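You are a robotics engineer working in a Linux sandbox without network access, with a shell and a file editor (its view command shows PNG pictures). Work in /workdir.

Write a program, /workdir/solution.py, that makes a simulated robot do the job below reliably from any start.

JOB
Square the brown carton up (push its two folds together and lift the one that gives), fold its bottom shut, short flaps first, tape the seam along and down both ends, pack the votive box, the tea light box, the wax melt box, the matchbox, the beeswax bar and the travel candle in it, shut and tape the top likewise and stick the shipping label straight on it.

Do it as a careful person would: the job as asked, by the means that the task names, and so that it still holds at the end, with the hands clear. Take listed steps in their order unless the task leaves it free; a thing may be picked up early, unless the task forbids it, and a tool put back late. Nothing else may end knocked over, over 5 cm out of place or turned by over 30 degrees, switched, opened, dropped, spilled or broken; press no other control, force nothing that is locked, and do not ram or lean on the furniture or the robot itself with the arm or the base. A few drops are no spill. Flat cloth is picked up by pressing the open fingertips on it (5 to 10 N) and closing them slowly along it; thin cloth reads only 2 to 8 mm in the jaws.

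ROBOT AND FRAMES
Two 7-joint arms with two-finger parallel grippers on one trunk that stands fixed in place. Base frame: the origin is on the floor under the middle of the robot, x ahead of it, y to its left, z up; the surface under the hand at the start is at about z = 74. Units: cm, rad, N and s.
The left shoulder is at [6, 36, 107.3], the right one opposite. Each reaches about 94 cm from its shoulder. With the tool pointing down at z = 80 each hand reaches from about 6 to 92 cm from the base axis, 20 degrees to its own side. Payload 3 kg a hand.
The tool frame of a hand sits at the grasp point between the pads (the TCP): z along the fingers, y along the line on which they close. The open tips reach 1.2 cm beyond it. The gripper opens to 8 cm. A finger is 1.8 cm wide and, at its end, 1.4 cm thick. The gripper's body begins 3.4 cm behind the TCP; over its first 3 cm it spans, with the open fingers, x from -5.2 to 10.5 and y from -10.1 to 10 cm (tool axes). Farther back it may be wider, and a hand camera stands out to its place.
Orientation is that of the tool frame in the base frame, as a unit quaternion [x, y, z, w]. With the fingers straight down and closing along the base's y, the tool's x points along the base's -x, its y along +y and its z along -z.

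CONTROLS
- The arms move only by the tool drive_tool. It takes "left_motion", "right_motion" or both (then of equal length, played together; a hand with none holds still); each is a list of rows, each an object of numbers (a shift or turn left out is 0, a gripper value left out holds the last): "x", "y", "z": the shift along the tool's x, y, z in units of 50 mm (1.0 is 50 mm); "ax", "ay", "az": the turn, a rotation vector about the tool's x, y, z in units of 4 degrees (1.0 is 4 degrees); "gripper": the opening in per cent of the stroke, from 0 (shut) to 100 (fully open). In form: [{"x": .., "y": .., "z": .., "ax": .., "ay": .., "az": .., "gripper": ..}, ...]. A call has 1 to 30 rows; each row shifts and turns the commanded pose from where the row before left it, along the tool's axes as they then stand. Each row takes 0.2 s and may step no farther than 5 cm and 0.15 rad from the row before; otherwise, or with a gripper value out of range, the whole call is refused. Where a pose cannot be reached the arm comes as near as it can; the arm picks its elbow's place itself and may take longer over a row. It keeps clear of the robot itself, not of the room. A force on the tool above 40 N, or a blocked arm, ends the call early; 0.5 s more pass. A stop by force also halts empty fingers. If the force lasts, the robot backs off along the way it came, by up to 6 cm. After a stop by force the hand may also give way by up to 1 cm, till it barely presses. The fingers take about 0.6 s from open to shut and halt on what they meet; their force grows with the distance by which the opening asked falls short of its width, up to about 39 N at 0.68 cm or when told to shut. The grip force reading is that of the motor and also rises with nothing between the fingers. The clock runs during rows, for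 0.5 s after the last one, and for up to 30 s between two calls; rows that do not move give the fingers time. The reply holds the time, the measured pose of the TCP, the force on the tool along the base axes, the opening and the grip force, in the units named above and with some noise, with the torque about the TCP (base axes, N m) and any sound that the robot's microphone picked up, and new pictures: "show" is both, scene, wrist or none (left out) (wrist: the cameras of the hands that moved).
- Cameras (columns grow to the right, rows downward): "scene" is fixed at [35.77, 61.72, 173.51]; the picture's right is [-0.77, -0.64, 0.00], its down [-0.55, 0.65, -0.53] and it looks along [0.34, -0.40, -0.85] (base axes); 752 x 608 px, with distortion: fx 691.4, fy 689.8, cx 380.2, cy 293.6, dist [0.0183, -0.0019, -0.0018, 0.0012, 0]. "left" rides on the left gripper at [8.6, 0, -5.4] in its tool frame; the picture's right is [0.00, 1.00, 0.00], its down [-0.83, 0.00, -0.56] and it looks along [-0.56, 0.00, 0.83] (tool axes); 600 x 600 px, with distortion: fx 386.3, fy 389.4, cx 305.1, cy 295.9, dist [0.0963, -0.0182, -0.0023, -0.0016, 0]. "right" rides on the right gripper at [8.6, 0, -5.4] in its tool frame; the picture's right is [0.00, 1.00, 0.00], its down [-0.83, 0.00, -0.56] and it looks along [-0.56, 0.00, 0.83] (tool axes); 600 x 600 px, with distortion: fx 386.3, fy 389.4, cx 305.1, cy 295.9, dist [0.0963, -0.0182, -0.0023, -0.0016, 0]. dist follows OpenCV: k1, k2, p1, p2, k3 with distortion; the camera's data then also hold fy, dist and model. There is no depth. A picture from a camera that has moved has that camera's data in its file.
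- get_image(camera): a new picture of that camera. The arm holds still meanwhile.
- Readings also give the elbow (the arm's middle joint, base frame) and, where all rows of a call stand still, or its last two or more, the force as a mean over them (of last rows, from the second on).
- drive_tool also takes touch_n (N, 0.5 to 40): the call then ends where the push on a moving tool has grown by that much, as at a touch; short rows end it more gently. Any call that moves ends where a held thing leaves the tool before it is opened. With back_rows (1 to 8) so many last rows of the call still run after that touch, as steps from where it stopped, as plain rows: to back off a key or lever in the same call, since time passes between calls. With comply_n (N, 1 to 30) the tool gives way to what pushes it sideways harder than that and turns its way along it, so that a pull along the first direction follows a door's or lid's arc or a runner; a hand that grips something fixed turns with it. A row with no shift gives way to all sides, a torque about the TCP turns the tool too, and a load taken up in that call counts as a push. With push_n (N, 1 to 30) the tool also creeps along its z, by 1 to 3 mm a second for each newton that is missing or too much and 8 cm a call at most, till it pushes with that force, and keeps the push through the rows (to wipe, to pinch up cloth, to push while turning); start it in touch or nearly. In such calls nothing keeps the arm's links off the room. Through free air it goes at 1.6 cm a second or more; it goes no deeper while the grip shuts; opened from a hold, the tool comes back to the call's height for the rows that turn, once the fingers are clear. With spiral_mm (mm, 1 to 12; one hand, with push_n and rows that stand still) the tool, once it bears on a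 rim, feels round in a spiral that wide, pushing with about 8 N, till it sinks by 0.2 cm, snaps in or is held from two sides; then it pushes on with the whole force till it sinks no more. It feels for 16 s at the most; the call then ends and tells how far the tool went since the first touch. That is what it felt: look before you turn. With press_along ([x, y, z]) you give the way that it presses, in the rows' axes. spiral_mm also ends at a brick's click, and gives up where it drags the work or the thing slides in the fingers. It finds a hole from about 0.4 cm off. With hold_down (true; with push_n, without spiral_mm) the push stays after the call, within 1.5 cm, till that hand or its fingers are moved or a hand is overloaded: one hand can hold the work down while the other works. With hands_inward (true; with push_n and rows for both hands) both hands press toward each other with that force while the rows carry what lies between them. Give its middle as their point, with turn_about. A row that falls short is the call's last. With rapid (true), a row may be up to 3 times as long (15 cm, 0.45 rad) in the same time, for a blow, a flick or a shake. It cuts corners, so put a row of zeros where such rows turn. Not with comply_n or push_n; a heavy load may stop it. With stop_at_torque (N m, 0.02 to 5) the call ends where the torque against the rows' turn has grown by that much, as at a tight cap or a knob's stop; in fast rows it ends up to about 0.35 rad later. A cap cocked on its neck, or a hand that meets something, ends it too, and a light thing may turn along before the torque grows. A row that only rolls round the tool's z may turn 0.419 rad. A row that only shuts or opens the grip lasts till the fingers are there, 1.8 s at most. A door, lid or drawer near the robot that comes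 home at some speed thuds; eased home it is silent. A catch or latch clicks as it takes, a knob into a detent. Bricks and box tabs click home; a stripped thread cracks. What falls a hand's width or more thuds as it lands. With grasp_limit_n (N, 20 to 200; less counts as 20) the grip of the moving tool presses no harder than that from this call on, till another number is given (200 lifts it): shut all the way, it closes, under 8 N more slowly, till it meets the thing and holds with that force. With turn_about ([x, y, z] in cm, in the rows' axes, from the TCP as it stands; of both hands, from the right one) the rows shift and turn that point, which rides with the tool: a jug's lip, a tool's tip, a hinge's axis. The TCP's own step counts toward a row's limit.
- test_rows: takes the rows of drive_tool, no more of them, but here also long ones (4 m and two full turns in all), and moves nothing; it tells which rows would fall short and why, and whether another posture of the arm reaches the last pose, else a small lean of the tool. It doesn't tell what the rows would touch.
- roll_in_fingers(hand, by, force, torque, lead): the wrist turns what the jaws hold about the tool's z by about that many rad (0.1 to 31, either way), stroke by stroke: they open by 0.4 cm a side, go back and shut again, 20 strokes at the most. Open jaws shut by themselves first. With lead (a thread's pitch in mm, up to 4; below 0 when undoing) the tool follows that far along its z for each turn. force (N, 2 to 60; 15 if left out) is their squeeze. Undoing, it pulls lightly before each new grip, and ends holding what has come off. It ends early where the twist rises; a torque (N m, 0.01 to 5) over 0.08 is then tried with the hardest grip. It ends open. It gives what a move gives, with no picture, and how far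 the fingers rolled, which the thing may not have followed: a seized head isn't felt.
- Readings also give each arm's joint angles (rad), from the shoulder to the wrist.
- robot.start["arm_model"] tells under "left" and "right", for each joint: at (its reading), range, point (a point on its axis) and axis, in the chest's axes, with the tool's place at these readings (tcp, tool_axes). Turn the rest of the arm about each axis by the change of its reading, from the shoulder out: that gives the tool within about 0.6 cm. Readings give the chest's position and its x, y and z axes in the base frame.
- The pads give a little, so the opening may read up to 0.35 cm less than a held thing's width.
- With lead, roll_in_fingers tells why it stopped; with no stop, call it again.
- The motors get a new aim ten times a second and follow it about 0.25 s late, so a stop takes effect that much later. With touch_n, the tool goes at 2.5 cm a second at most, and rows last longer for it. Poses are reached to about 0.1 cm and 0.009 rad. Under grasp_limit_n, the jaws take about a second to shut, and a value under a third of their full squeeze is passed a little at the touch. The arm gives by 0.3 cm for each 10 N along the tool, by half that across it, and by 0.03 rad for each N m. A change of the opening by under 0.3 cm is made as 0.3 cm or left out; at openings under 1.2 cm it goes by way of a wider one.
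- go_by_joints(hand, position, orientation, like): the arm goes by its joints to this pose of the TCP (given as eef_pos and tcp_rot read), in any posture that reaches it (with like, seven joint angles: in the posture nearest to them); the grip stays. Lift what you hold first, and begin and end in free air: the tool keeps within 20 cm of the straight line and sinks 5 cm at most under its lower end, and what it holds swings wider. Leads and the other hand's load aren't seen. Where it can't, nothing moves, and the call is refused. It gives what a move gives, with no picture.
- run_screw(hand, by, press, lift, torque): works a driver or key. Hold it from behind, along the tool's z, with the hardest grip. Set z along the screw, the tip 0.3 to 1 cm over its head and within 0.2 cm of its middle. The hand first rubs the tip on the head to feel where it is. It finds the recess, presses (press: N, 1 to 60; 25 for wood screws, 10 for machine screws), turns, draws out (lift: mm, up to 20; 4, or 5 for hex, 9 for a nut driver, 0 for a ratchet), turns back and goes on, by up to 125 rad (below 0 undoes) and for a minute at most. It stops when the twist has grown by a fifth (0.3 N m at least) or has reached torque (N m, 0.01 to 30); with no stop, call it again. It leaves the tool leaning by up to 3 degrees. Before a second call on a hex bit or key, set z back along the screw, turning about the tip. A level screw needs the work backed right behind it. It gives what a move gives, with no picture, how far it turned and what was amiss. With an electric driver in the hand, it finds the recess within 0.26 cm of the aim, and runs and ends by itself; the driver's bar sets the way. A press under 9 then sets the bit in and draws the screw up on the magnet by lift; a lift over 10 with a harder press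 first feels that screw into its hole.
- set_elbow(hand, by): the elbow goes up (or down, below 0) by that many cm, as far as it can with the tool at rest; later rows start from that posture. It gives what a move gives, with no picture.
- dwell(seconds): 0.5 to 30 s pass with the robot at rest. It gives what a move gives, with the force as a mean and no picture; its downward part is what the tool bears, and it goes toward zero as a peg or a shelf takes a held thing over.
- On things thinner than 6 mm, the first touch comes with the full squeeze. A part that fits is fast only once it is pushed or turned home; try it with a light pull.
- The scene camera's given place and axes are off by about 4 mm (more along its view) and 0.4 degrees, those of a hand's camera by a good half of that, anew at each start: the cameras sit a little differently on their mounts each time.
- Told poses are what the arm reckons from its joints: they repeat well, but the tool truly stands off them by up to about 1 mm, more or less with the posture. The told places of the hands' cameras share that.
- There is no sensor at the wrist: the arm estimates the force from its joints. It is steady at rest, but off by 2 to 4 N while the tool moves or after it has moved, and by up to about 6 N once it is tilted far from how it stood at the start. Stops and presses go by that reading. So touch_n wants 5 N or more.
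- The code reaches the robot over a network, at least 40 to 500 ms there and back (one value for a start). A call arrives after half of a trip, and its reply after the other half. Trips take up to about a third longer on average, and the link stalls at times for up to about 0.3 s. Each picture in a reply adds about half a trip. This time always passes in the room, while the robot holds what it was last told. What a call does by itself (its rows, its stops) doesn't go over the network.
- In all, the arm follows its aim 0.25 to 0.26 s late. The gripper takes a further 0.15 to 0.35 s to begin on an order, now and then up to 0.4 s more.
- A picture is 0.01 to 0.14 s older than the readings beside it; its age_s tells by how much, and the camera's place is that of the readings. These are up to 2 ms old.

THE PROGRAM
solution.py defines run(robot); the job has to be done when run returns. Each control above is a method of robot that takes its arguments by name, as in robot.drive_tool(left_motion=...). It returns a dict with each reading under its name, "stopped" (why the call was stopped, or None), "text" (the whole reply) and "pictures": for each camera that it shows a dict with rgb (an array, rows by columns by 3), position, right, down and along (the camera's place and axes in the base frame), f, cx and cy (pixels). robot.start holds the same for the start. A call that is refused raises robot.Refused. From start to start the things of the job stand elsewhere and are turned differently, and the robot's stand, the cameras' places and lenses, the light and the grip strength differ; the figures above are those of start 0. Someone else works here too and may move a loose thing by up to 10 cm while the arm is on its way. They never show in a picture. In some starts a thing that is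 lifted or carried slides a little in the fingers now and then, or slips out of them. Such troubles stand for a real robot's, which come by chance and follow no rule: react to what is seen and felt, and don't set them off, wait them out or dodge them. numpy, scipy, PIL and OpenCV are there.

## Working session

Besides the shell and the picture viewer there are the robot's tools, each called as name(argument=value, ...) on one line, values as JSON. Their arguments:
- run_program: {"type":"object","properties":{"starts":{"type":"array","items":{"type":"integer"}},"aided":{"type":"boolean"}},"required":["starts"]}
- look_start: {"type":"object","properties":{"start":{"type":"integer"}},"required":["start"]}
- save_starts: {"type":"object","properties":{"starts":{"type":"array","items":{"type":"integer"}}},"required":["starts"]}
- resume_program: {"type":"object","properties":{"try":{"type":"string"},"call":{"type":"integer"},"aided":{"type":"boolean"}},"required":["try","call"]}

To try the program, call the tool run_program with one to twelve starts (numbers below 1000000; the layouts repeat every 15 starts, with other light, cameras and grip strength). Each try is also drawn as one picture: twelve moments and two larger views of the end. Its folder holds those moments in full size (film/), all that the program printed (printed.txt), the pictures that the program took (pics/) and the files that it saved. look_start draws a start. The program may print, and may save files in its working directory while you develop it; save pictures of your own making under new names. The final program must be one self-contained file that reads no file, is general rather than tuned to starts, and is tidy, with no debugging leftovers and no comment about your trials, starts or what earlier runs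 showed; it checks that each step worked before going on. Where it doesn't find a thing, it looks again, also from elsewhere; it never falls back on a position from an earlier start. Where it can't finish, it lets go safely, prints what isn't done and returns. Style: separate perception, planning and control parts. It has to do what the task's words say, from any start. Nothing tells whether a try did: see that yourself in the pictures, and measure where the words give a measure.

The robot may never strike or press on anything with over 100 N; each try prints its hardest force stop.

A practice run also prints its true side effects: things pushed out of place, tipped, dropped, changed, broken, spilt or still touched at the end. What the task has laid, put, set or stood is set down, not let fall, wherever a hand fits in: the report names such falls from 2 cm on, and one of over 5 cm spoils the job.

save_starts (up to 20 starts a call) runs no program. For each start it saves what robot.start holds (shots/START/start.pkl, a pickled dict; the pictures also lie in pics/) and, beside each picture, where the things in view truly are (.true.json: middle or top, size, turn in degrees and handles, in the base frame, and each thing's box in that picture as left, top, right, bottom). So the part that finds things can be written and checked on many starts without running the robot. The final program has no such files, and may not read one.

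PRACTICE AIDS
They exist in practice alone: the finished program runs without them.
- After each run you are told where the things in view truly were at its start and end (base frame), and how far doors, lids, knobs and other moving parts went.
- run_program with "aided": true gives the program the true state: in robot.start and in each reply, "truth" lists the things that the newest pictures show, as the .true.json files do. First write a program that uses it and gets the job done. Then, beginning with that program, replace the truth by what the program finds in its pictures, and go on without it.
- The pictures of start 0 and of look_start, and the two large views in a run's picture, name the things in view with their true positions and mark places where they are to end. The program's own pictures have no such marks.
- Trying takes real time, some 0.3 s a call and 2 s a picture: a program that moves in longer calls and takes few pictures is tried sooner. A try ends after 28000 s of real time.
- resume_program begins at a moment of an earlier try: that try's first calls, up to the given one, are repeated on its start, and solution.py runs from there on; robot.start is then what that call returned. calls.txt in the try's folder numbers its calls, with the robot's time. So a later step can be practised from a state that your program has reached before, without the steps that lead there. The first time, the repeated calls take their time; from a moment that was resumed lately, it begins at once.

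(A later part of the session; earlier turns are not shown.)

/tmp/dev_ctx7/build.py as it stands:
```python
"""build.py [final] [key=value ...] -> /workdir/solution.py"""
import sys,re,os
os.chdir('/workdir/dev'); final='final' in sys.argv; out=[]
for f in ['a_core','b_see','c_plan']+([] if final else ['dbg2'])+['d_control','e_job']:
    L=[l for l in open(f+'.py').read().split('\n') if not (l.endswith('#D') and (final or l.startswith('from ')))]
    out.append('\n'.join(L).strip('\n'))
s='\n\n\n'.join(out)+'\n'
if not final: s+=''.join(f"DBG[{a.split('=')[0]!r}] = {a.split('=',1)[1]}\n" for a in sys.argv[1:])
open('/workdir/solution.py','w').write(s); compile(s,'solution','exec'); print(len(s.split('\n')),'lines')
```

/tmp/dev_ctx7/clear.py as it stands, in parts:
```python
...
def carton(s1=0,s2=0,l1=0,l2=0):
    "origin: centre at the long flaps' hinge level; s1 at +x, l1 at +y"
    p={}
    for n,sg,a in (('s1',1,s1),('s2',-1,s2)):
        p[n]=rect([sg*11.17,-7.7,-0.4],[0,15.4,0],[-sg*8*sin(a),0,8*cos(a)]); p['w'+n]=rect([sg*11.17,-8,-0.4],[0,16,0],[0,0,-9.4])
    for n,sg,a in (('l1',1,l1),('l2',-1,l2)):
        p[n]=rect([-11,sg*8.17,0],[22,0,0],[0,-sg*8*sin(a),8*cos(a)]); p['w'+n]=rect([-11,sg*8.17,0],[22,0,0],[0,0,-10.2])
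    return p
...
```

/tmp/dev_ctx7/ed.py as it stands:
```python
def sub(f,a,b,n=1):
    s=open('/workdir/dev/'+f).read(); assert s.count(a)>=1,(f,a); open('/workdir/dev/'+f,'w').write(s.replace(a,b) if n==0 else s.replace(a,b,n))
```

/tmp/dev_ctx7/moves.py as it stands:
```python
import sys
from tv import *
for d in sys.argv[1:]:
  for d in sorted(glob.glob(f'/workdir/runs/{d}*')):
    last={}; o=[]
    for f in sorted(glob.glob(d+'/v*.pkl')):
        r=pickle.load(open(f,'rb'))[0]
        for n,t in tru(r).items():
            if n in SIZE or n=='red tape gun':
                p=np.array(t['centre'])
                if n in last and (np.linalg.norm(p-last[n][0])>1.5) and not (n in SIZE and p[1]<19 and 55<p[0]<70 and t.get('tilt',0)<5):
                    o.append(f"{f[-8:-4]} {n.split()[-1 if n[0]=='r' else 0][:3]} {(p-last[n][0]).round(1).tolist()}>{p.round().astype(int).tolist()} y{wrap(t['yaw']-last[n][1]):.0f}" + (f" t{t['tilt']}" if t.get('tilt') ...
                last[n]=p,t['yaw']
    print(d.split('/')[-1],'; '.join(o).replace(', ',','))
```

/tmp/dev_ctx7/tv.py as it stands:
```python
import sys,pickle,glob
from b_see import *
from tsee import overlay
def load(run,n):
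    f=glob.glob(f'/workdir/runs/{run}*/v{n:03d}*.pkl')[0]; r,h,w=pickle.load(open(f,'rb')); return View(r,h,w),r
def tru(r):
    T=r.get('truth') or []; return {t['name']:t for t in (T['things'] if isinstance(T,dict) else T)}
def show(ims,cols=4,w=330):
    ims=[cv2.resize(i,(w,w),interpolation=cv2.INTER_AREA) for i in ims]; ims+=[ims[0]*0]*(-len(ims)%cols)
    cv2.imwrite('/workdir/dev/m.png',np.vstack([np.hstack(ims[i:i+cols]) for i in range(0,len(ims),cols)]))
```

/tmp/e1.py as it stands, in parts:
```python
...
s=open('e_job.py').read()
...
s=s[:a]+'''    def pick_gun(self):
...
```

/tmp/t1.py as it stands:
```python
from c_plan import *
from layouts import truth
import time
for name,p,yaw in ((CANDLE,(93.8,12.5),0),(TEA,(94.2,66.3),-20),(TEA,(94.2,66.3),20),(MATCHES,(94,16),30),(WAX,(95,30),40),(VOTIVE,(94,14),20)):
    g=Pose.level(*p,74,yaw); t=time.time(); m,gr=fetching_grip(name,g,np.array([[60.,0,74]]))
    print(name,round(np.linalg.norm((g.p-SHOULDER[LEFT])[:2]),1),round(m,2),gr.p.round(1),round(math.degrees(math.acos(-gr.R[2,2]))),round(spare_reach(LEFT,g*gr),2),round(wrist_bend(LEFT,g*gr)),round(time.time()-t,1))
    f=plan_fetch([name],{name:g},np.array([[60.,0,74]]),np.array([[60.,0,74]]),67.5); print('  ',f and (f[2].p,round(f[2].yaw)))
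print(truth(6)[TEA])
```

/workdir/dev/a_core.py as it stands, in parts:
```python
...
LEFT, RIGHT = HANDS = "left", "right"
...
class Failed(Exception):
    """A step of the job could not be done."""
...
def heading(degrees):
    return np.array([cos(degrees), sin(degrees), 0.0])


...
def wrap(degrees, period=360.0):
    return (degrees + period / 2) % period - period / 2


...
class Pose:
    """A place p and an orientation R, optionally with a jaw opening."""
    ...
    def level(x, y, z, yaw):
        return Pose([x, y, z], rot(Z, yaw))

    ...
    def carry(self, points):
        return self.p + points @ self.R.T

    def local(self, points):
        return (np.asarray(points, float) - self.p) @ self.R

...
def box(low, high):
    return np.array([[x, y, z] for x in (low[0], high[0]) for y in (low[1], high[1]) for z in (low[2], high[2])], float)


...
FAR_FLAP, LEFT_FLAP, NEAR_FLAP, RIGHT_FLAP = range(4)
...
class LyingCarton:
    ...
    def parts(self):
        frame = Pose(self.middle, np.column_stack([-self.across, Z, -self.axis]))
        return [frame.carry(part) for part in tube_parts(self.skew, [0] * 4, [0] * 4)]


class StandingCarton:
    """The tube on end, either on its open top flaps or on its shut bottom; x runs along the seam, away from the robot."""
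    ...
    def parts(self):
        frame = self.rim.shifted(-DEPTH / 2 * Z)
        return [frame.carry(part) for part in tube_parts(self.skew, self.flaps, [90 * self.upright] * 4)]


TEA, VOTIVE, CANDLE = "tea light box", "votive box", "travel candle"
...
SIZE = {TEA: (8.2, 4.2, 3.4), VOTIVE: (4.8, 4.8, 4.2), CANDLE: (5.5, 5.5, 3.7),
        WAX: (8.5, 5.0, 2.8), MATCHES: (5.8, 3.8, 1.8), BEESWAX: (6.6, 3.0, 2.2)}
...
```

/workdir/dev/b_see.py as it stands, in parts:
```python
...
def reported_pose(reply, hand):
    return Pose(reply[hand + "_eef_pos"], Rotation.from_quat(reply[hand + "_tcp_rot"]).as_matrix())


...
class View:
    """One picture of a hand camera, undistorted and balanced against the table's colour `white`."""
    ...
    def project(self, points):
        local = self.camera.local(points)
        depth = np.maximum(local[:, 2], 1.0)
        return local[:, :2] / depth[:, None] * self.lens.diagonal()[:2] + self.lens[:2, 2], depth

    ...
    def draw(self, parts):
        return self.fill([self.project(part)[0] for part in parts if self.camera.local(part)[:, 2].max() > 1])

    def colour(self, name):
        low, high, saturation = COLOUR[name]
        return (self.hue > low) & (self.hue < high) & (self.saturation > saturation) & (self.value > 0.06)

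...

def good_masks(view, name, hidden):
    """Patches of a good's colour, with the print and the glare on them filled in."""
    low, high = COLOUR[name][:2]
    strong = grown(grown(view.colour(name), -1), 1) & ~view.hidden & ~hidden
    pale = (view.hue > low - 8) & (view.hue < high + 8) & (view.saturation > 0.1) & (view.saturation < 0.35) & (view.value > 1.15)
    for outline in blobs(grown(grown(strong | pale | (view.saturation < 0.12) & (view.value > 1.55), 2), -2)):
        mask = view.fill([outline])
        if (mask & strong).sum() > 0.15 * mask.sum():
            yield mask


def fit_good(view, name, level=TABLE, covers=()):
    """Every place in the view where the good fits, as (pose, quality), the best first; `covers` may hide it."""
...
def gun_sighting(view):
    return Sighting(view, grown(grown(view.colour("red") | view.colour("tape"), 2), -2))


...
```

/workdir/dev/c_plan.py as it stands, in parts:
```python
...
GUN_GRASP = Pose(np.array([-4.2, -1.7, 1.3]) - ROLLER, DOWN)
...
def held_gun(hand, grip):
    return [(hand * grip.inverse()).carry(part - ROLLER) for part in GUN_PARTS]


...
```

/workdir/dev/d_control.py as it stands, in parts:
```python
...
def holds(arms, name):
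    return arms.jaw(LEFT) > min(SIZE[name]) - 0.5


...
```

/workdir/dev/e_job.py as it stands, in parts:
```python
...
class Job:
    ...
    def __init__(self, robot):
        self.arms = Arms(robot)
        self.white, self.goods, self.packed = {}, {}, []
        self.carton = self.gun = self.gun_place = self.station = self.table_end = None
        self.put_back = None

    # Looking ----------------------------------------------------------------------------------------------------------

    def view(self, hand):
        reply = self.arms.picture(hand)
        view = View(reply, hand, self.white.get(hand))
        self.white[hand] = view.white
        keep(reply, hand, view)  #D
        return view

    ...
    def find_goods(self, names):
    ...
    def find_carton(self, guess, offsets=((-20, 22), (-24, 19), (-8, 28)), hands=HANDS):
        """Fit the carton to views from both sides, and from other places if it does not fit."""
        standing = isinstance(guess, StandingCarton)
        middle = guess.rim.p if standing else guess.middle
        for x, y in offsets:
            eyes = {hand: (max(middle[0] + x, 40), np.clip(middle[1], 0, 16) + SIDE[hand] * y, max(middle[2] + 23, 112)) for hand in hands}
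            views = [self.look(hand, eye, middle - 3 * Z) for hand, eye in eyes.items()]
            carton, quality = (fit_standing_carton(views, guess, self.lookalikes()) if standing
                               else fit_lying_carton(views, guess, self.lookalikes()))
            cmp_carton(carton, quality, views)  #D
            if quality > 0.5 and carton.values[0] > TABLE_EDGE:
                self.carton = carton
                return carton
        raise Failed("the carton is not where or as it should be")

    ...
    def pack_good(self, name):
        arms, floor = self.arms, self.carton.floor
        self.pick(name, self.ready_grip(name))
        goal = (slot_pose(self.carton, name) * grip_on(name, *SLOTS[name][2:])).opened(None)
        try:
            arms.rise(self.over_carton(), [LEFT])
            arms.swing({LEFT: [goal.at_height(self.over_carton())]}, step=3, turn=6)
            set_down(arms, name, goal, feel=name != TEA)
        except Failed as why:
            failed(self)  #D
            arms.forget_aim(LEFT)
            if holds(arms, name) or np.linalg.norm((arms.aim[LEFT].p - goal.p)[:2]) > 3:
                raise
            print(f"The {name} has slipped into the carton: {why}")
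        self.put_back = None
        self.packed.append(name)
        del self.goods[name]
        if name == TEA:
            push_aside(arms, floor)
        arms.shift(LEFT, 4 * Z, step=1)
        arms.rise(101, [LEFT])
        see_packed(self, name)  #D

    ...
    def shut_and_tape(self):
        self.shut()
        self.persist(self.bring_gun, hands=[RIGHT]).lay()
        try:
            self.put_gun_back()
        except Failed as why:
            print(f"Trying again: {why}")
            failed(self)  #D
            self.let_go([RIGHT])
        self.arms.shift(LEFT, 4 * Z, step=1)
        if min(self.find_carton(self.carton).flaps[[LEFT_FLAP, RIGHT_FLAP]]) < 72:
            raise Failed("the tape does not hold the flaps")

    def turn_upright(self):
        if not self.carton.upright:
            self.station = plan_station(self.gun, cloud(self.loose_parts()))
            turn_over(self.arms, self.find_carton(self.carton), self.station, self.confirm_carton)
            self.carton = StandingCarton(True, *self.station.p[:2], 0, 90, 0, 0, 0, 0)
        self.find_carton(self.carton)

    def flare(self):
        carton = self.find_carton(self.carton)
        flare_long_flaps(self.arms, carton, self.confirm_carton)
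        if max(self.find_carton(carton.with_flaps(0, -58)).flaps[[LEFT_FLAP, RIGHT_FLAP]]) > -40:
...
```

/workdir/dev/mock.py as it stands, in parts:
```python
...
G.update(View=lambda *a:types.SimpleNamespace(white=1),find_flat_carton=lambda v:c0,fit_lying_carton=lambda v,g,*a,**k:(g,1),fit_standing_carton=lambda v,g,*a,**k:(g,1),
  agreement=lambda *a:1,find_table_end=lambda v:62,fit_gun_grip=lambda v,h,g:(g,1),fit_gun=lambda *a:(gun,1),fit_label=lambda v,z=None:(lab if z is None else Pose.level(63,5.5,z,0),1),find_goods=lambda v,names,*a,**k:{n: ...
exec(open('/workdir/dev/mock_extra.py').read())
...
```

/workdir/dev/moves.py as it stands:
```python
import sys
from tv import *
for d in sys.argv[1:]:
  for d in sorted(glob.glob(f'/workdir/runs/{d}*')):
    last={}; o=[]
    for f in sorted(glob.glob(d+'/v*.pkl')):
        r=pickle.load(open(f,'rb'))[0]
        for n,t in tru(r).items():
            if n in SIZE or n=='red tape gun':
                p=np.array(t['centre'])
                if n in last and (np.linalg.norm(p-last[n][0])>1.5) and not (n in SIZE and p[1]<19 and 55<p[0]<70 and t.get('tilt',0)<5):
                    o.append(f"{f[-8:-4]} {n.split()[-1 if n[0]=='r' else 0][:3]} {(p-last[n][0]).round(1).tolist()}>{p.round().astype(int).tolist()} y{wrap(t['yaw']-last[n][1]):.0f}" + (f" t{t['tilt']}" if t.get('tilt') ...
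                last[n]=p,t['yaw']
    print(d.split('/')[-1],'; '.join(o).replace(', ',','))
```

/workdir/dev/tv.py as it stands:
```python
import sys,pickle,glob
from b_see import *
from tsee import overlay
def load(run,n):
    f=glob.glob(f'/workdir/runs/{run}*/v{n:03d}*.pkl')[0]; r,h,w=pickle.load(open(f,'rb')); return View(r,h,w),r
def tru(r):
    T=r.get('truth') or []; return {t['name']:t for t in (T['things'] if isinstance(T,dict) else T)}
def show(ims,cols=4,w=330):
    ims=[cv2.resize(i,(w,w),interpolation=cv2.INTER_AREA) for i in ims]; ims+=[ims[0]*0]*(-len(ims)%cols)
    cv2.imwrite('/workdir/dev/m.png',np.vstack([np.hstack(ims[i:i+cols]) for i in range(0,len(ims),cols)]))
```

```bash
cd /workdir/dev; cat > rp <<'E'
#!/bin/bash
cd /workdir/dev; PYTHONPATH=/workdir/dev:$PYTHONPATH python "$@"
E
chmod +x rp; ./rp /tmp/t1.py; cat > /tmp/t2.py <<'E'
from tv import *
import os
for run in ('066_start19','066_start21','066_start18','063_start0','063_start2','065_start0'):
    o=[]
    for f in sorted(glob.glob(f'/workdir/runs/{run}/v*.pkl')):
        r,h,w=pickle.load(open(f,'rb')); T=tru(r)
        fl=[t['now'] for n,t in T.items() if 'flap' in n and 'now' in t]
        t=T.get('brown carton')
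        if not t or t.get('tilt',0)<60 or not 108<r[h+'_eef_pos'][2]+8<135: continue
        v=View(r,h,w)
        if abs(v.camera.p[1]-8)>26 or v.camera.p[0]>50: continue
        e1=heading(wrap(t['yaw'],180)); e2=np.cross(Z,e1); c=np.array(t['centre']); c=c+8.2*e2*np.sign((np.array([63,8,0])-c)@e2)
        top=Pose.level(*c[:2],c[2]+5.45,wrap(t['yaw'],180))
        def sat(y0,y1):
            m=v.draw([top.carry(box((-9,y0,0),(9,y1,0)))])&~v.hidden
            return (np.median(v.saturation[m]),v.colour('tape')[m].mean()) if m.any() else (0,0)
        a,b=sat(-1.2,1.2),sat(4,7)
        o.append(f"{f[-8:-4]} {a[0]:.2f}/{b[0]:.2f} {a[1]:.1f}/{b[1]:.1f}")
    print(run,'; '.join(o))
E
./rp /tmp/t2.py
```

```text
travel candle 90.9 -0.28 [-1.9  0.5  3. ] 50 0.05 -1 0.4
   (array([65.5, 48. , 74. ]), 80)
tea light box 93.3 -1.02 [-3.8 -0.   2.7] 50 -1.45 -11 0.3
   None
tea light box 93.3 -0.41 [-4.2 -0.   2.7] 50 -0.21 -2 0.4
   (array([65.5, 48. , 74. ]), 60)
matchbox 90.2 -0.39 [-1.8 -0.   2.7] 51 -0.18 -5 0.3
   (array([65.5, 48. , 74. ]), 90)
wax melt box 89.2 0.69 [-3.2 -0.   2.3] 50 1.29 -2 0.3
   (array([65.5, 48. , 74. ]), 80)
votive box 90.7 -0.23 [-2.1 -0.   3.5] 50 0.13 -2 0.3
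   (array([65.5, 48. , 74. ]), 80)
{'name': 'tea light box', 'centre': [86.2, 70.2, 75.7], 'size': [8.2, 4.2, 3.4], 'yaw': 38.0, 'tilt': 0, 'foot_top_z': [74.0, 77.4], 'box': [399, 438, 459, 498]}
066_start19 110l 0.70/0.62 0.5/0.0; 113r 0.67/0.68 0.5/0.7; 115l 0.70/0.62 0.5/0.0; 117r 0.65/0.66 0.2/0.3; 121r 0.70/0.67 0.7/0.5; 128l 0.50/0.61 0.2/0.0; 131r 0.51/0.51 0.1/0.2; 134r 0.52/0.57 0.3/0.1; 201l 0.82/0.49 1.0/0.0; 205r 0.83/0.49 1.0/0.0; 207l 0.82/0.49 1.0/0.0; 209r 0.82/0.49 1.0/0.0; 227l 0.70/0.60 0.5/0.0; 229r 0.68/0.72 0.5/0.8; 231l 0.72/0.60 0.6/0.0; 233r 0.68/0.72 0.5/0.8; 244l 0.62/0.46 0.5/0.1; 248r 0.61/0.70 0.4/0.8; 413l 0.74/0.59 0.3/0.1; 415r 0.61/0.72 0.2/0.7; 427l 0.51/0.50 0.1/0.1; 431r 0.50/0.50 0.1/0.3; 470l 0.51/0.50 0.0/0.0; 473r 0.51/0.76 0.0/0.5; 522l 0.82/0.48 1.0/0.0; 526r 0.83/0.48 1.0/0.0; 528l 0.82/0.48 1.0/0.0; 530r 0.83/0.48 1.0/0.0; 566r 0.55/0.50 0.4/0.0
066_start21 125l 0.62/0.58 0.4/0.0; 128r 0.77/0.76 0.9/1.0; 130l 0.65/0.57 0.4/0.0; 132r 0.75/0.75 0.8/1.0; 135r 0.68/0.67 0.6/0.4; 142l 0.49/0.57 0.1/0.0; 145r 0.48/0.49 0.1/0.3; 149r 0.55/0.52 0.0/0.0; 214l 0.82/0.47 1.0/0.0; 218r 0.82/0.45 1.0/0.0; 220l 0.82/0.47 1.0/0.0; 222r 0.82/0.44 1.0/0.0; 241l 0.70/0.55 0.5/0.0; 243r 0.77/0.78 0.7/0.9; 245l 0.69/0.55 0.5/0.0; 247r 0.78/0.78 0.7/0.9; 259l 0.65/0.45 0.5/0.0; 263r 0.74/0.77 0.5/0.8; 440l 0.77/0.51 0.4/0.0; 442r 0.62/0.80 0.2/0.7; 453l 0.46/0.46 0.1/0.1; 457r 0.46/0.46 0.1/0.3; 479l 0.47/0.46 0.0/0.0; 482r 0.52/0.72 0.0/0.2; 539l 0.46/0.46 0.0/0.0; 542r 0.51/0.71 0.0/0.2
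066_start18 119l 0.64/0.62 0.4/0.0; 122r 0.66/0.66 0.4/0.2; 124l 0.65/0.62 0.4/0.0; 126r 0.67/0.66 0.5/0.3; 129r 0.71/0.69 0.7/0.5; 136l 0.49/0.63 0.0/0.0; 139r 0.48/0.49 0.1/0.1; 142r 0.52/0.55 0.1/0.0; 180l 0.50/0.50 0.0/0.0; 183r 0.50/0.71 0.0/0.1; 219l 0.50/0.50 0.0/0.0; 221r 0.51/0.68 0.0/0.1
063_start0 078l 0.70/0.62 0.6/0.1; 081r 0.66/0.65 0.3/0.2; 083l 0.69/0.62 0.6/0.0; 085r 0.65/0.65 0.3/0.2; 089r 0.67/0.62 0.5/0.2; 096l 0.47/0.62 0.1/0.0; 099r 0.45/0.45 0.1/0.1; 102r 0.51/0.54 0.1/0.1; 167l 0.80/0.45 1.0/0.0; 171r 0.79/0.43 1.0/0.0; 173l 0.81/0.46 1.0/0.0; 175r 0.78/0.43 1.0/0.0; 193l 0.74/0.58 0.6/0.0; 195r 0.67/0.69 0.5/0.8; 197l 0.74/0.58 0.6/0.0; 199r 0.71/0.69 0.5/0.8; 210l 0.68/0.43 0.5/0.0; 214r 0.60/0.68 0.5/0.6; 337l 0.76/0.54 0.4/0.1; 339r 0.59/0.69 0.2/0.6; 351l 0.47/0.45 0.1/0.2; 355r 0.46/0.45 0.0/0.3; 421l 0.65/0.42 0.4/0.1; 424r 0.00/0.00 0.0/0.0; 426l 0.67/0.60 0.5/0.0; 428r 0.00/0.00 0.0/0.0; 437l 0.65/0.48 0.4/0.0; 439r 0.00/0.00 0.0/0.0; 441l 0.67/0.60 0.5/0.0; 443r 0.00/0.00 0.0/0.0
063_start2 107l 0.67/0.59 0.5/0.0; 110r 0.65/0.65 0.3/0.2; 112l 0.66/0.59 0.4/0.0; 114r 0.66/0.66 0.4/0.3; 118r 0.66/0.64 0.4/0.2; 125l 0.47/0.60 0.1/0.0; 128r 0.46/0.47 0.1/0.1; 131r 0.52/0.55 0.1/0.0; 197l 0.80/0.45 1.0/0.0; 201r 0.79/0.44 1.0/0.0; 203l 0.80/0.45 1.0/0.0; 205r 0.79/0.44 1.0/0.0; 223l 0.70/0.53 0.6/0.0; 225r 0.71/0.70 0.6/0.8; 227l 0.69/0.53 0.6/0.0; 229r 0.73/0.71 0.6/0.9; 240l 0.66/0.43 0.5/0.0; 244r 0.60/0.70 0.4/0.8; 374l 0.74/0.53 0.4/0.0; 376r 0.59/0.72 0.2/0.7; 388l 0.47/0.45 0.1/0.2; 392r 0.47/0.46 0.1/0.3; 460l 0.00/0.00 0.0/0.0; 463r 0.00/0.00 0.0/0.0; 465l 0.00/0.00 0.0/0.0; 467r 0.00/0.00 0.0/0.0; 476l 0.00/0.00 0.0/0.0; 478r 0.00/0.00 0.0/0.0; 480l 0.00/0.00 0.0/0.0; 482r 0.00/0.00 0.0/0.0
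065_start0 337l 0.75/0.50 0.4/0.1; 339r 0.58/0.67 0.2/0.4; 350l 0.44/0.41 0.1/0.2; 354r 0.43/0.41 0.1/0.2; 421l 0.78/0.40 1.0/0.0; 425r 0.77/0.38 1.0/0.0; 427l 0.78/0.40 1.0/0.0; 429r 0.77/0.38 1.0/0.0; 466r 0.58/0.41 0.3/0.0
```

```bash
cd /workdir/dev; cat > /tmp/e3.py <<'E'
from ed import sub
sub('b_see.py','''def good_masks(view, name, hidden):''','''def seam_taped(views, top):
    """Whether the seam shows the colour of tape from end to end, and the card beside it does not."""
    def share(view, x, y):
        patch = view.draw([top.carry(box((x - 2, y - 1, 0), (x + 2, y + 1, 0)))]) & ~view.hidden
        return (view.colour("tape") & patch).sum() / max(patch.sum(), 1)

    return any(all(share(view, x, 0) - share(view, x, 5.5) > 0.5 for x in (-8, -4, 0, 4, 8)) for view in views)


def good_masks(view, name, hidden):''')
sub('e_job.py','''                self.carton = carton
                return carton
        raise Failed("the carton is not where''','''                self.carton, self.taped = carton, standing and seam_taped(views, carton.top)
                return carton
        raise Failed("the carton is not where''')
sub('e_job.py','''        self.put_back = None

    # Looking''','''        self.taped, self.put_back = False, None

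    # Looking''')
sub('e_job.py','''        if min(self.find_carton(self.carton).flaps[[LEFT_FLAP, RIGHT_FLAP]]) < 72:
''','''        if min(self.find_carton(self.carton).flaps[[LEFT_FLAP, RIGHT_FLAP]]) < 72 or not self.taped:
''')
sub('e_job.py','''0, 90, 0, 0, 0, 0)
        self.find_carton(self.carton)
''','''0, 90, 0, 0, 0, 0)
        self.find_carton(self.carton)
        if self.taped:
            self.carton = StandingCarton(False, *self.carton.values[:4], 90, 90, 90, 90)
            raise Failed("the carton still stands bottom up")
''')
sub('e_job.py','''            if holds(arms, name) or np.linalg.norm((arms.aim[LEFT].p - goal.p)[:2]) > 3:
''','''            lost = "left the tool" in str(why) or not holds(arms, name)
            if not lost or np.linalg.norm((arms.aim[LEFT].p - goal.p)[:2]) > 3:
''')
sub('mock.py',"agreement=lambda *a:1,","agreement=lambda *a:1,seam_taped=lambda v,t:__import__('traceback').extract_stack()[-3].name=='shut_and_tape',")
E
./rp /tmp/e3.py; python build.py; python mock.py 1 | tail -3
```

```text
2039 lines
The carton is packed, taped and labelled.
454 calls 903 s
```

run_program(starts=[20,21,18], aided=true)

```text
start 20: the program ran to its end; ended at 835 s after 401 calls; force stops 1, the hardest at 46 N; side effects: none; picture: runs/068_start20/film.png
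truly, at the start (base frame, cm): brown carton middle [73.0, 18.0, 74.2], turned -90.0 degrees; votive box middle [61.6, 35.3, 76.1], turned 82.0 degrees; brown carton inside top [68.5, 18.0, 82.3], turned -90.0 degrees; tea light box middle [67.4, 52.5, 75.7], turned 165.0 degrees; wax melt box middle [83.0, 57.3, 75.4], turned -156.0 degrees; matchbox middle [76.6, 33.6, 74.9], turned -75.0 degrees; beeswax bar middle [91.4, 19.4, 75.1], turned -45.0 degrees; travel candle middle [56.2, 49.1, 75.8], turned -73.0 degrees; brown carton back wall middle [73.0, 2.0, 75.1], turned to 178.0 degrees (shut 90.0, open 0.0); brown carton back bottom flap middle [63.9, 2.0, 75.1], turned to 0.0 degrees (shut 90.0, open 0.0); brown carton right bottom flap middle [64.3, -1.0, 74.5], turned to -0.0 degrees (shut 90.0, open 0.0); brown carton back top flap middle [82.1, 2.0, 75.1], turned to 0.0 degrees (shut 90.0, open 0.0); red tape gun middle [73.9, -19.1, 76.9], turned 10.0 degrees; brown carton front bottom flap middle [63.9, 18.0, 74.2], turned to 0.0 degrees (shut 90.0, open 0.0); brown carton left wall middle [73.0, 21.0, 74.8], turned to 2.0 degrees (shut 90.0, open 0.0); brown carton left bottom flap middle [64.3, 21.0, 74.8], turned to 0.0 degrees (shut 90.0, open 0.0)
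truly, at the end (base frame, cm): brown carton middle [62.7, 16.3, 79.4], turned -1.0 degrees; votive box middle [61.6, 35.3, 76.1], turned 82.0 degrees; tea light box middle [62.5, 4.7, 76.1], turned 90.0 degrees; wax melt box middle [83.0, 57.3, 75.4], turned -156.0 degrees; matchbox middle [76.6, 33.6, 74.9], turned -75.0 degrees; beeswax bar middle [58.1, 61.1, 75.1], turned 100.0 degrees; travel candle middle [56.2, 49.1, 75.8], turned -73.0 degrees; shipping label middle [77.5, -34.0, 81.5], turned -90.0 degrees; brown carton front top flap middle [62.8, 19.5, 86.9], turned to -54.2 degrees (shut 90.0, open 0.0); brown carton left top flap middle [51.5, 8.2, 88.1], turned to 0.0 degrees (shut 90.0, open 0.0); brown carton right top flap middle [73.9, 7.8, 88.1], turned to -0.0 degrees (shut 90.0, open 0.0); brown carton back top flap middle [62.6, -3.4, 86.6], turned to -54.2 degrees (shut 90.0, open 0.0); brown carton left wall middle [51.5, 8.3, 79.3], turned to 89.1 degrees (shut 90.0, open 0.0)
truly, parts that move: brown carton back wall turns from 90 (shut) to 0 (open) degrees: 178 at the start, 45 to 178 on the way, 90.9 at the end; brown carton back bottom flap turns from 90 (shut) to 0 (open) degrees: 0 at the start, -2.6 to 90.3 on the way, 89.3 at the end; brown carton right bottom flap turns from 90 (shut) to 0 (open) degrees: -0 at the start, -0 to 121.4 on the way, 89.7 at the end; brown carton back top flap turns from 90 (shut) to 0 (open) degrees: 0 at the start, -91.5 to 1.4 on the way, -54.2 at the end; brown carton front bottom flap turns from 90 (shut) to 0 (open) degrees: 0 at the start, -1.5 to 90.3 on the way, 89.5 at the end; brown carton left wall turns from 90 (shut) to 0 (open) degrees: 2 at the start, 2 to 108.9 on the way, 89.1 at the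 end; brown carton left bottom flap turns from 90 (shut) to 0 (open) degrees: 0 at the start, 0 to 118.3 on the way, 89.7 at the end; brown carton right wall turns from 90 (shut) to 0 (open) degrees: 2 at the start, 2 to 135 on the way, 89.1 at the end
Trying again: the gun has slid in the fingers
Trying again: the gun has slid in the fingers
Trying again: the gun has slid in the fingers
Trying again: things are not where they were near the votive box
Trying again: things are not where they were near the votive box
Trying again: things are not where they were near the votive box
Stopped: things are not where they were near the votive box. Not done: pack the goods; shut and tape the top; stick the label on; get the label straight.

start 21: the program ran to its end; ended at 1116 s after 574 calls; force stops 0; side effects: none; picture: runs/068_start21/film.png
truly, at the start (base frame, cm): brown carton middle [63.2, 25.2, 74.2], turned -86.0 degrees; votive box middle [80.9, 41.4, 76.1], turned 28.0 degrees; brown carton inside top [58.8, 24.9, 82.3], turned -86.0 degrees; tea light box middle [86.2, 70.2, 75.7], turned 38.0 degrees; wax melt box middle [65.0, 47.3, 75.4], turned 169.0 degrees; matchbox middle [90.2, 32.1, 74.9], turned 159.0 degrees; beeswax bar middle [88.4, 47.3, 75.1], turned 69.0 degrees; travel candle middle [60.8, 61.8, 75.8], turned -158.0 degrees; shipping label middle [90.8, -24.8, 81.5], turned -96.0 degrees; red tape gun middle [72.1, -7.9, 76.9], turned 12.0 degrees; brown carton right wall middle [64.4, 6.2, 74.5], turned to 2.0 degrees (shut 90.0, open 0.0); brown carton right top flap middle [73.2, 6.8, 74.5], turned to -0.0 degrees (shut 90.0, open 0.0); brown carton back wall middle [64.2, 9.3, 75.1], turned to 178.0 degrees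 (shut 90.0, open 0.0); brown carton back top flap middle [73.4, 9.9, 75.1], turned to 0.0 degrees (shut 90.0, open 0.0); brown carton right bottom flap middle [55.7, 5.7, 74.5], turned to -0.0 degrees (shut 90.0, open 0.0); brown carton back bottom flap middle [55.1, 8.7, 75.1], turned to 0.0 degrees (shut 90.0, open 0.0)
truly, at the end (base frame, cm): brown carton middle [60.7, 18.9, 79.2], turned -1.0 degrees; shipping label middle [60.9, 7.3, 84.5], turned -90.0 degrees; brown carton front top flap middle [60.6, 14.9, 84.3], turned to 90.3 degrees (shut 90.0, open 0.0); brown carton left top flap middle [53.8, 11.0, 83.9], turned to 90.0 degrees (shut 90.0, open 0.0)
truly, parts that move: brown carton right wall turns from 90 (shut) to 0 (open) degrees: 2 at the start, 2 to 135 on the way, 87.7 at the end; brown carton right top flap turns from 90 (shut) to 0 (open) degrees: -0 at the start, -0 to 129 on the way, 90 at the end; brown carton back wall turns from 90 (shut) to 0 (open) degrees: 178 at the start, 45 to 178 on the way, 92.3 at the end; brown carton back top flap turns from 90 (shut) to 0 (open) degrees: 0 at the start, -96.9 to 90.3 on the way, 90.1 at the end; brown carton right bottom flap turns from 90 (shut) to 0 (open) degrees: -0 at the start, -0 to 116.3 on the way, 89.7 at the end; brown carton back bottom flap turns from 90 (shut) to 0 (open) degrees: 0 at the start, -4.8 to 90.3 on the way, 90 at the end; brown carton left bottom flap turns from 90 (shut) to 0 (open) degrees: 0 at the start, 0 to 115.3 on the way, 89.7 at the end; brown carton front bottom flap turns from 90 (shut) to 0 (open) degrees: 0 at the start, -1.5 to 90.3 on the way, 90 at the end
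Trying again: the fingers did not close on the votive box
Trying again: the gun has slid in the fingers
The carton is packed, taped and labelled.

start 18: the program ran to its end; ended at 1044 s after 592 calls; force stops 1, the hardest at 40 N; side effects: none; picture: runs/068_start18/film.png
truly, at the start (base frame, cm): brown carton middle [71.1, 8.8, 74.2], turned -81.0 degrees; votive box middle [60.5, 31.1, 76.1], turned 55.0 degrees; brown carton inside top [66.7, 8.1, 82.3], turned -81.0 degrees; tea light box middle [79.3, 29.5, 75.7], turned -174.0 degrees; wax melt box middle [82.7, 50.9, 75.4], turned -12.0 degrees; matchbox middle [78.5, 40.7, 74.9], turned 83.0 degrees; beeswax bar middle [89.4, 19.3, 75.1], turned -179.0 degrees; travel candle middle [63.3, 45.2, 75.8], turned -115.0 degrees; shipping label middle [72.3, -44.7, 81.5], turned -94.0 degrees; brown carton back bottom flap middle [64.7, -8.4, 75.1], turned to 0.0 degrees (shut 90.0, open 0.0); brown carton right bottom flap middle [65.6, -11.4, 74.5], turned to -0.0 degrees (shut 90.0, open 0.0); brown carton back wall middle [73.7, -7.0, 75.1], turned to 178.0 degrees (shut 90.0, open 0.0); brown carton front bottom flap middle [62.1, 7.3, 74.2], turned to 0.0 degrees (shut 90.0, open 0.0); brown carton left bottom flap middle [62.0, 10.4, 74.8], turned to 0.0 degrees (shut 90.0, open 0.0); brown carton left wall middle [70.6, 11.8, 74.8], turned to 2.0 degrees (shut 90.0, open 0.0); brown carton back top flap middle [82.7, -5.5, 75.1], turned to 0.0 degrees (shut 90.0, open 0.0)
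truly, at the end (base frame, cm): brown carton middle [62.1, 14.9, 79.2], turned -3.0 degrees; shipping label middle [61.8, 3.1, 84.5], turned -93.0 degrees
truly, parts that move: brown carton back bottom flap turns from 90 (shut) to 0 (open) degrees: 0 at the start, -3.3 to 90.3 on the way, 90 at the end; brown carton right bottom flap turns from 90 (shut) to 0 (open) degrees: -0 at the start, -0 to 119.5 on the way, 89.8 at the end; brown carton back wall turns from 90 (shut) to 0 (open) degrees: 178 at the start, 45 to 178 on the way, 92.3 at the end; brown carton front bottom flap turns from 90 (shut) to 0 (open) degrees: 0 at the start, -1.5 to 90.3 on the way, 90 at the end; brown carton left bottom flap turns from 90 (shut) to 0 (open) degrees: 0 at the start, 0 to 122.3 on the way, 89.7 at the end; brown carton left wall turns from 90 (shut) to 0 (open) degrees: 2 at the start, 2 to 108.3 on the way, 87.7 at the end; brown carton back top flap turns from 90 (shut) to 0 (open) degrees: 0 at the start, -96.5 to 90.3 on the way, 90.1 at the end; brown carton left top flap turns from 90 (shut) to 0 (open) degrees: 0 at the start, 0 to 118.5 on the way, 90 at the end
Trying again: stopped in row 3 (right hand): the force on the tool passed its limit at 40 N (the readings are from after the stop); the commanded pose is now the measured one
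Trying again: the fingers did not close on the votive box
The carton is packed, taped and labelled.
```

```bash
cd /workdir/runs; for k in 20 21 18; do echo "== $k"; sed -E 's/ [0-9.-]+,[0-9.-]+T[0-9.-]+F[0-9-]+[rs]*//g' 068_start$k/log.txt | cut -c1-900; echo; done
```

```text
== 20

[0] find: end 67.5; C@10 q1.00 72.4,6.8,-0,2 e-0.6,-0.2,-0,0; 
[10] lay: bee0.0; 
[28] square: C32 73,7,1 s2; drag [-12.  -3.]; C@41 q0.97 61.1,4.0,1,2 e-0.5,0.0,0,0; C65 60,-7,0 s44; sunk0.18; sunk0.43; slid1.0,1.1; C90 60,-8,1 s81; 
[90] stand: C94 60,-8,1 s81; C111 63,8,-0 s80; 
[111] shut: C115 63,8,-0 s80; C129 63,8,-5 s87; C150 64,7,-8 s88; grip [-0.7,0.7,-1.5] q0.99; grip [-0.3,0.5,1.0] q1.00; 
FAILED@162 the gun has slid in the fingers ;  L[60.4,7.8,93.8]F[-4,2,25]w8.0 R[80.7,3.8,105.9]F[2,3,-6]w2.2; grip [-0.5,0.6,0.4] q1.00; grip [-0.3,0.4,1.3] q0.99; gun-0.3; grip [-1.1,0.8,-2.8] q0.99; grip [-0.6,0.7,0.1] q1.00; 
FAILED@185 the gun has slid in the fingers ;  L[60.4,7.9,93.8]F[-1,1,24]w8.0 R[80.8,3.7,105.9]F[2,3,-6]w2.2; grip [-0.3,0.6,1.5] q1.00; grip [-0.1,0.5,1.4] q0.98; gun-0.3; grip [-1.3,0.8,-4.3] q0.99; grip [-0.5,0.6,0.7] q1.00; 
FAILED@209 the gun has slid in the fingers shut_and_tape:1952 persist:1721;  L[60.5,7.9,93.8]F[0,0,24]w8.0 R[80.8,3.8,106.1]F[1,3,-6]w2.2; grip [-0.5,0.6,0.6] q1.00; grip [-0.2,0.5,1.6] q0.99; gun-0.2; C227 62,7,-8 s89; !247 jump<look<find_carton<shut<shut_and_tape: stopped (left hand): the force on the tool passed its limit at 46 N (the readings are from after the stop) (hand on the other arm); C250 65,6,-5 s89; grip [-0.7,0.7,-1.2] q0.99; grip [-0.5,0.7,0.9] q0.90; |touch; |top; |near; |cut; grip [0.0,0.3,6.0] q0.98; grip [-0.2,0.5,1.6] q0.98; gun-0.2; C306 65,6,-5 s89; 
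[306] turn: C310 65,6,-5 s89; C330 63,8,-0 s89; 
[330] pack: C334 63,8,-0 s89; C349 63,8,-1 s89; tea0.5; 
FAILED@376 things are not where they were near the votive box pack_good:1816;  L[61.8,38.8,84.6]F[0,1,2]w8.0 R[44.0,-36.0,110.0]F[-1,-2,-1]w8.0; 
FAILED@383 things are not where they were near the votive box pack_good:1816;  L[61.8,38.7,84.6]F[0,0,-1]w8.0 R[44.0,-36.0,110.0]F[0,0,-1]w8.0; 
FAILED@390 things are not where they were near the votive box pack_good:1816;  L[61.9,38.7,84.6]F[1,1,1]w8.0 R[44.0,-36.0,110.0]F[0,1,0]w8.0; 
FAILED@398 things are not where they were near the votive box persist:1721 pack:1842 persist:1721 pack_good:1816;  L[61.8,38.7,84.4]F[0,1,0]w8.0 R[44.0,-36.0,110.0]F[2,0,-1]w8.0; 

== 21

[0] find: end 78.0; C11 64,14,4 s2; 
[11] lay: bee-0.0; 
[28] square: C@32 q0.68 63.9,14.2,3,2 e-0.0,-0.0,-1,0; drag [-2.  4.]; C42 62,18,3 s2; C@66 q0.66 62.0,7.9,2,42 e0.3,0.2,-1,-2; sunk0.33; sunk0.84; slid-0.2,-0.1; C91 62,5,3 s81; 
[91] stand: C95 62,5,3 s81; C112 61,12,-0 s79; 
[112] shut: C116 62,12,-1 s79; C130 62,12,-5 s87; C151 61,11,-7 s88; grip [-0.5,1.0,0.8] q1.00; grip [-0.8,1.2,0.5] q1.00; |touch; |top; |near; |cut; grip [-0.2,1.3,-0.6] q0.97; grip [-0.9,1.0,3.8] q1.00; gun-0.3; C205 62,11,-7 s88; 
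[205] turn: C209 62,11,-7 s88; C229 61,12,1 s88; 
[229] pack: C233 61,12,1 s88; C249 61,11,1 s88; tea-0.0; tea0.4; 
FAILED@297 the fingers did not close on the votive box pack_good:1816 pick:1746;  L[80.9,41.5,77.5]F[1,-2,-2]w0.0 R[44.0,-35.9,110.0]F[-1,-1,-1]w8.0; vot-0.0; tra-0.1; wax0.0; mat0.0; mat0.3; bee-0.1; 
[413] shut: C419 61,11,1 s88; C435 61,11,0 s88; C456 61,10,-1 s88; grip [-0.7,1.0,0.0] q1.00; grip [-0.3,1.0,3.2] q0.89; 
FAILED@467 the gun has slid in the fingers ;  L[58.3,10.7,86.0]F[2,2,24]w8.0 R[78.1,8.9,97.9]F[-2,2,-6]w2.2; grip [-0.2,1.0,3.6] q0.86; grip [-6.6,1.2,-4.7] q1.00; gun-0.3; grip [-0.6,0.9,0.8] q1.00; grip [-0.5,0.9,2.9] q0.88; |touch; |top; |near; |cut; grip [-0.2,0.8,3.6] q1.00; grip [-0.6,0.9,1.3] q1.00; gun-0.3; C533 61,10,1 s88; 
[533] stick: C537 61,11,-0 s88; lab e-0.8,-0.2,-0 q0.96; label F[-3,-2,22]w8.0 F[4,-1,5]w0.0; 
[569] get: label off [-0.1 -0.1  0. ] -0.5; 

== 18

[0] find: end 57.5; C11 73,-2,9 s2; 
[11] lay: bee-0.1; 
[30] square: C34 73,-2,9 s2; drag [0. 3.]; C44 73,0,9 s2; C68 73,-6,9 s42; !79 pressed: stopped in row 3 (right hand): the force on the tool passed its limit at 40 N (the readings are from after the stop); the commande; 
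FAILED@79 stopped in row 3 (right hand): the force on the tool passed its limit  square:1890 set_creases:1221 pressed:1209 press:1103 move:1095;  L[69.0,19.1,76.0]F[-2,-1,0]w0.0 R[73.3,-7.4,91.5]F[1,-1,0]w4.0; C90 73,-4,9 s42; sunk0.18; sunk1.58; slid-2.1,1.1; C115 73,-6,10 s76; 
[115] stand: C119 73,-6,9 s76; C136 63,8,1 s76; 
[136] shut: C140 63,8,1 s76; C153 63,8,-3 s87; C175 62,7,-9 s88; grip [-0.4,0.9,1.4] q1.00; grip [-0.4,1.0,1.0] q1.00; |touch; |top; |near; |cut; grip [-0.0,1.1,0.6] q1.00; grip [-0.5,0.8,-13.5] q0.94; gun-0.3; C230 63,7,-9 s88; 
[230] turn: C234 63,7,-9 s88; C255 63,8,0 s88; 
[255] pack: C259 63,8,0 s88; C274 63,8,-0 s88; tea0.1; tea0.4; 
FAILED@320 the fingers did not close on the votive box pack_good:1816 pick:1746;  L[60.4,31.1,77.5]F[-2,-3,0]w0.0 R[44.1,-35.9,110.0]F[0,0,2]w7.9; vot0.1; vot0.0; tra-0.1; wax-0.1; wax-0.0; mat0.2; bee-0.1; 
[452] shut: C458 63,8,0 s88; C474 62,7,1 s88; C496 62,7,-3 s88; grip [-0.8,1.0,-0.2] q0.99; grip [-0.8,1.1,0.1] q0.82; |touch; |top; |near; |cut; grip [0.5,0.6,7.8] q0.97; grip [-0.6,1.0,2.3] q1.00; gun-0.3; C552 62,7,-3 s88; 
[552] stick: C556 62,7,-3 s88; label F[-6,-2,21]w8.0 F[3,-1,3]w0.0; 
[587] get: label off [-0.2 -0.2  0. ] -0.5; 
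```

```bash
cd /workdir/runs; sed -n '244,250p' 068_start20/calls.txt | cut -c1-260; cat > /tmp/t3.py <<'E'
from tv import *
import e_job
ims=[]
for run,n in (('068_start20',370),('068_start20',376),('068_start21',294),('068_start18',317)):
    fs=sorted(glob.glob(f'/workdir/runs/{run}/v*l.pkl')); f=[f for f in fs if int(f[-8:-5])<=n][-1]
    r,h,w=pickle.load(open(f,'rb')); v=View(r,h,w); T=tru(r)
    C=StandingCarton(True,63,8,0,90,0,-56,0,-56)
    F=find_goods(v,[n for n in SIZE if n!=TEA],C.parts())
    print(f[-22:],{k[:3]:p.p[:2].round(1).tolist() for k,p in F.items()},'|',{k[:3]:t['centre'][:2] for k,t in T.items() if k in SIZE}, [(p.p.round(1).tolist(),round(q,2)) for p,q in fit_good(v,VOTIVE,covers=C.parts())])
    ims.append(np.clip(v.rgb[...,::-1]*150,0,255).astype(np.uint8))
show(ims)
for run,ns in (('068_start20',(155,159,160,161,162,163,164,165,166,167)),('068_start21',range(460,480)),('068_start18',range(215,226))):
  for n in ns:
    f=glob.glob(f'/workdir/runs/{run}/v{n:03d}r.pkl')
    if not f: continue
    r,h,w=pickle.load(open(f[0],'rb')); t=tru(r).get('red tape gun'); H=reported_pose(r,h)
    if t and r['right_gripper_width']<3: print(run[-2:],n,H.local(t['centre']).round(1),{k:v for k,v in t.items() if k in('yaw','tilt')})
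E
/workdir/dev/rp /tmp/t3.py; /workdir/dev/rp /workdir/dev/moves.py 068
```

```text
244 518.8 s drive_tool
245 521.2 s drive_tool
246 522.2 s drive_tool
247 525.6 s go_by_joints
248 528.8 s drive_tool
249 529.9 s drive_tool
250 530.2 s get_image
/068_start20/v370l.pkl {} | {'vot': [61.6, 35.3], 'tea': [62.5, 4.7], 'wax': [83.0, 57.3], 'mat': [76.6, 33.6], 'bee': [58.1, 61.1], 'tra': [56.2, 49.1]} []
/068_start20/v376l.pkl {'vot': [61.7, 35.1], 'bee': [56.9, 49.6]} | {'vot': [61.6, 35.3], 'tea': [62.5, 4.7], 'wax': [83.0, 57.3], 'mat': [76.6, 33.6], 'bee': [58.1, 61.1], 'tra': [56.2, 49.1]} [([61.7, 35.1, 74.0], np.float64(0.96)), ([61.7, 35.1, 74.0], np.float64(0.96))]
/068_start21/v293l.pkl {'vot': [81.0, 41.3], 'wax': [64.8, 47.3], 'bee': [71.4, 57.3], 'mat': [90.4, 31.9], 'tra': [60.6, 62.0]} | {'vot': [80.9, 41.4], 'tea': [61.2, 7.6], 'wax': [65.0, 47.3], 'mat': [90.2, 32.1], 'bee': [71.6, 57.2], 'tra': [60.8, 61.8]} [([81.0, 41.3, 74.0], np.float64(0.98)), ([81.0, 41.3, 74.0], np.float64(0.98))]
/068_start18/v315l.pkl {'vot': [60.4, 31.1], 'bee': [71.5, 51.5], 'wax': [82.8, 51.0], 'mat': [78.6, 40.7], 'tra': [63.3, 45.3]} | {'vot': [60.5, 31.1], 'tea': [62.9, 4.1], 'wax': [82.7, 50.9], 'mat': [78.5, 40.7], 'bee': [71.5, 51.4], 'tra': [63.3, 45.2]} [([60.4, 31.1, 74.0], np.float64(0.97)), ([60.4, 31.1, 74.0], np.float64(0.97))]
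20 162 [-4.1  1.7  1.2] {'yaw': -1.0, 'tilt': 90}
20 163 [-4.1  1.7  1.2] {'yaw': -1.0, 'tilt': 90}
20 167 [-4.1  1.8  1.2] {'yaw': 10.0, 'tilt': 0}
21 463 [-4.7  1.7  1.4] {'yaw': 12.0, 'tilt': 0}
21 467 [-4.6  1.7  1.4] {'yaw': 2.0, 'tilt': 90}
21 468 [-4.6  1.7  1.4] {'yaw': 1.0, 'tilt': 90}
18 218 [-4.3  1.8  2.6] {'yaw': 10.0, 'tilt': 16}
068_start18 030l bee [-17.9,32.1,0.0]>[72,51,75] y-82; 187r gun [0.7,30.6,24.5]>[82,4,101] y-15 t90; 214r gun [-40.1,6.1,0.0]>[42,10,101] y-5 t90; 218r gun [39.1,-36.7,-20.3]>[81,-26,81] y19 t16; 226l gun [0.1,-0.2,-4.2]>[81,-27,77] y1; 293l tea [-7.8,2.4,0.0]>[72,32,76] y40; 326l vot [6.4,-4.9,0.0]>[67,26,76] y1; 342l vot [0.1,8.9,0.0]>[67,35,76] y1; 398l wax [-20.2,-4.0,0.0]>[62,47,75] y-1; 508r gun [0.3,32.2,16.4]>[81,6,93] y-16 t90; 536r gun [-40.3,1.9,0.1]>[41,8,93] y0 t90; 540r gun [40.8,-33.8,-12.0]>[82,-26,81] y15 t7; 548l gun [-1.0,-0.1,-4.5]>[80,-26,77] y-1
068_start20 028l bee [-33.3,41.7,0.0]>[58,61,75] y145; 162r gun [8.9,23.9,25.0]>[83,5,102] y-11 t90; 167r gun [-9.2,-23.9,-19.8]>[74,-19,82] y11; 181r gun [0.5,-0.1,-5.2]>[74,-19,77] y1; 185r gun [8.8,24.1,24.9]>[83,5,102] y-21 t90; 189r gun [-9.2,-24.0,-19.9]>[74,-19,82] y21 t2; 201r gun [0.3,0.0,-5.0]>[74,-19,77] y0; 209r gun [8.8,23.9,25.0]>[83,5,102] y-21 t90; 214r gun [-9.2,-23.8,-19.9]>[74,-19,82] y20; 225l gun [0.2,0.0,-5.1]>[74,-19,77] y1; 262r gun [10.4,23.2,25.0]>[84,4,102] y-17 t90; 290r gun [-40.3,3.6,-0.4]>[44,8,102] y0 t90; 294r gun [30.1,-26.7,-20.2]>[74,-19,81] y17 t6; 302l gun [-0.1,-0.1,-4.4]>[74,-19,77] y0
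068_start21 028l bee [-16.8,9.9,0.0]>[72,57,75] y-60; 163r gun [8.4,16.3,24.6]>[81,8,102] y-20 t90; 190r gun [-40.1,5.3,-0.1]>[40,14,101] y1 t90; 193r gun [32.0,-21.7,-18.5]>[72,-8,83] y20 t2; 201l gun [-0.5,-0.5,-6.0]>[72,-9,77] y-1; 270l tea [-28.5,-33.8,0.0]>[58,36,76] y178; 303l vot [-6.6,-0.4,0.0]>[74,41,76] y-1; 378l mat [-24.7,14.7,0.0]>[66,47,75] y23; 467r gun [8.0,19.0,16.5]>[80,10,93] y-10 t90; 487r gun [-8.9,-19.0,-16.5]>[71,-9,77] y12; 491r gun [8.8,18.9,16.3]>[80,10,93] y-19 t90; 518r gun [-40.6,0.3,0.3]>[39,10,94] y6 t90; 521r gun [32.7,-18.7,-11.5]>[72,-8,82] y13 t4; 529l gun [-0.3,-0.4,-5.1]>[72,-9,77] y2
```

View /workdir/dev/m.png

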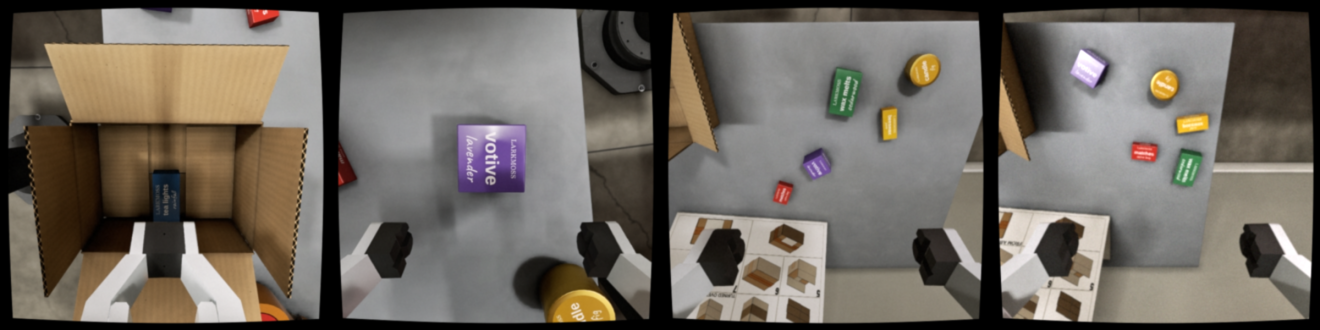

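```bash
cd /workdir/dev; cat > /tmp/t4.py <<'E'
from tv import *
from c_plan import *
import b_see; b_see.say=lambda *a:None
ims=[]
for run,n in (('068_start20',205),('068_start20',209),('068_start21',467),('068_start18',218)):
    fs=sorted(glob.glob(f'/workdir/runs/{run}/v*r.pkl')); f=[f for f in fs if int(f[-8:-5])<=n][-1]
    r,h,w=pickle.load(open(f,'rb')); v=View(r,h,w); H=reported_pose(r,h); print(f[-8:],r['right_gripper_width'])
    im=np.clip(v.rgb[...,::-1]*150,0,255).astype(np.uint8).copy(); s=gun_sighting(v)
    cv2.drawContours(im,cv2.findContours(s.mask.astype(np.uint8),cv2.RETR_LIST,cv2.CHAIN_APPROX_NONE)[0],-1,(255,255,0),1)
    for p in held_gun(H,GUN_GRASP): cv2.polylines(im,[cv2.convexHull(v.project(p)[0].astype(np.int32))],True,(0,255,0),1)
    ims.append(im)
show(ims,4,400)
E
./rp /tmp/t4.py
```

```text
204r.pkl 2.18
209r.pkl 2.18
467r.pkl 2.18
218r.pkl 2.2
```

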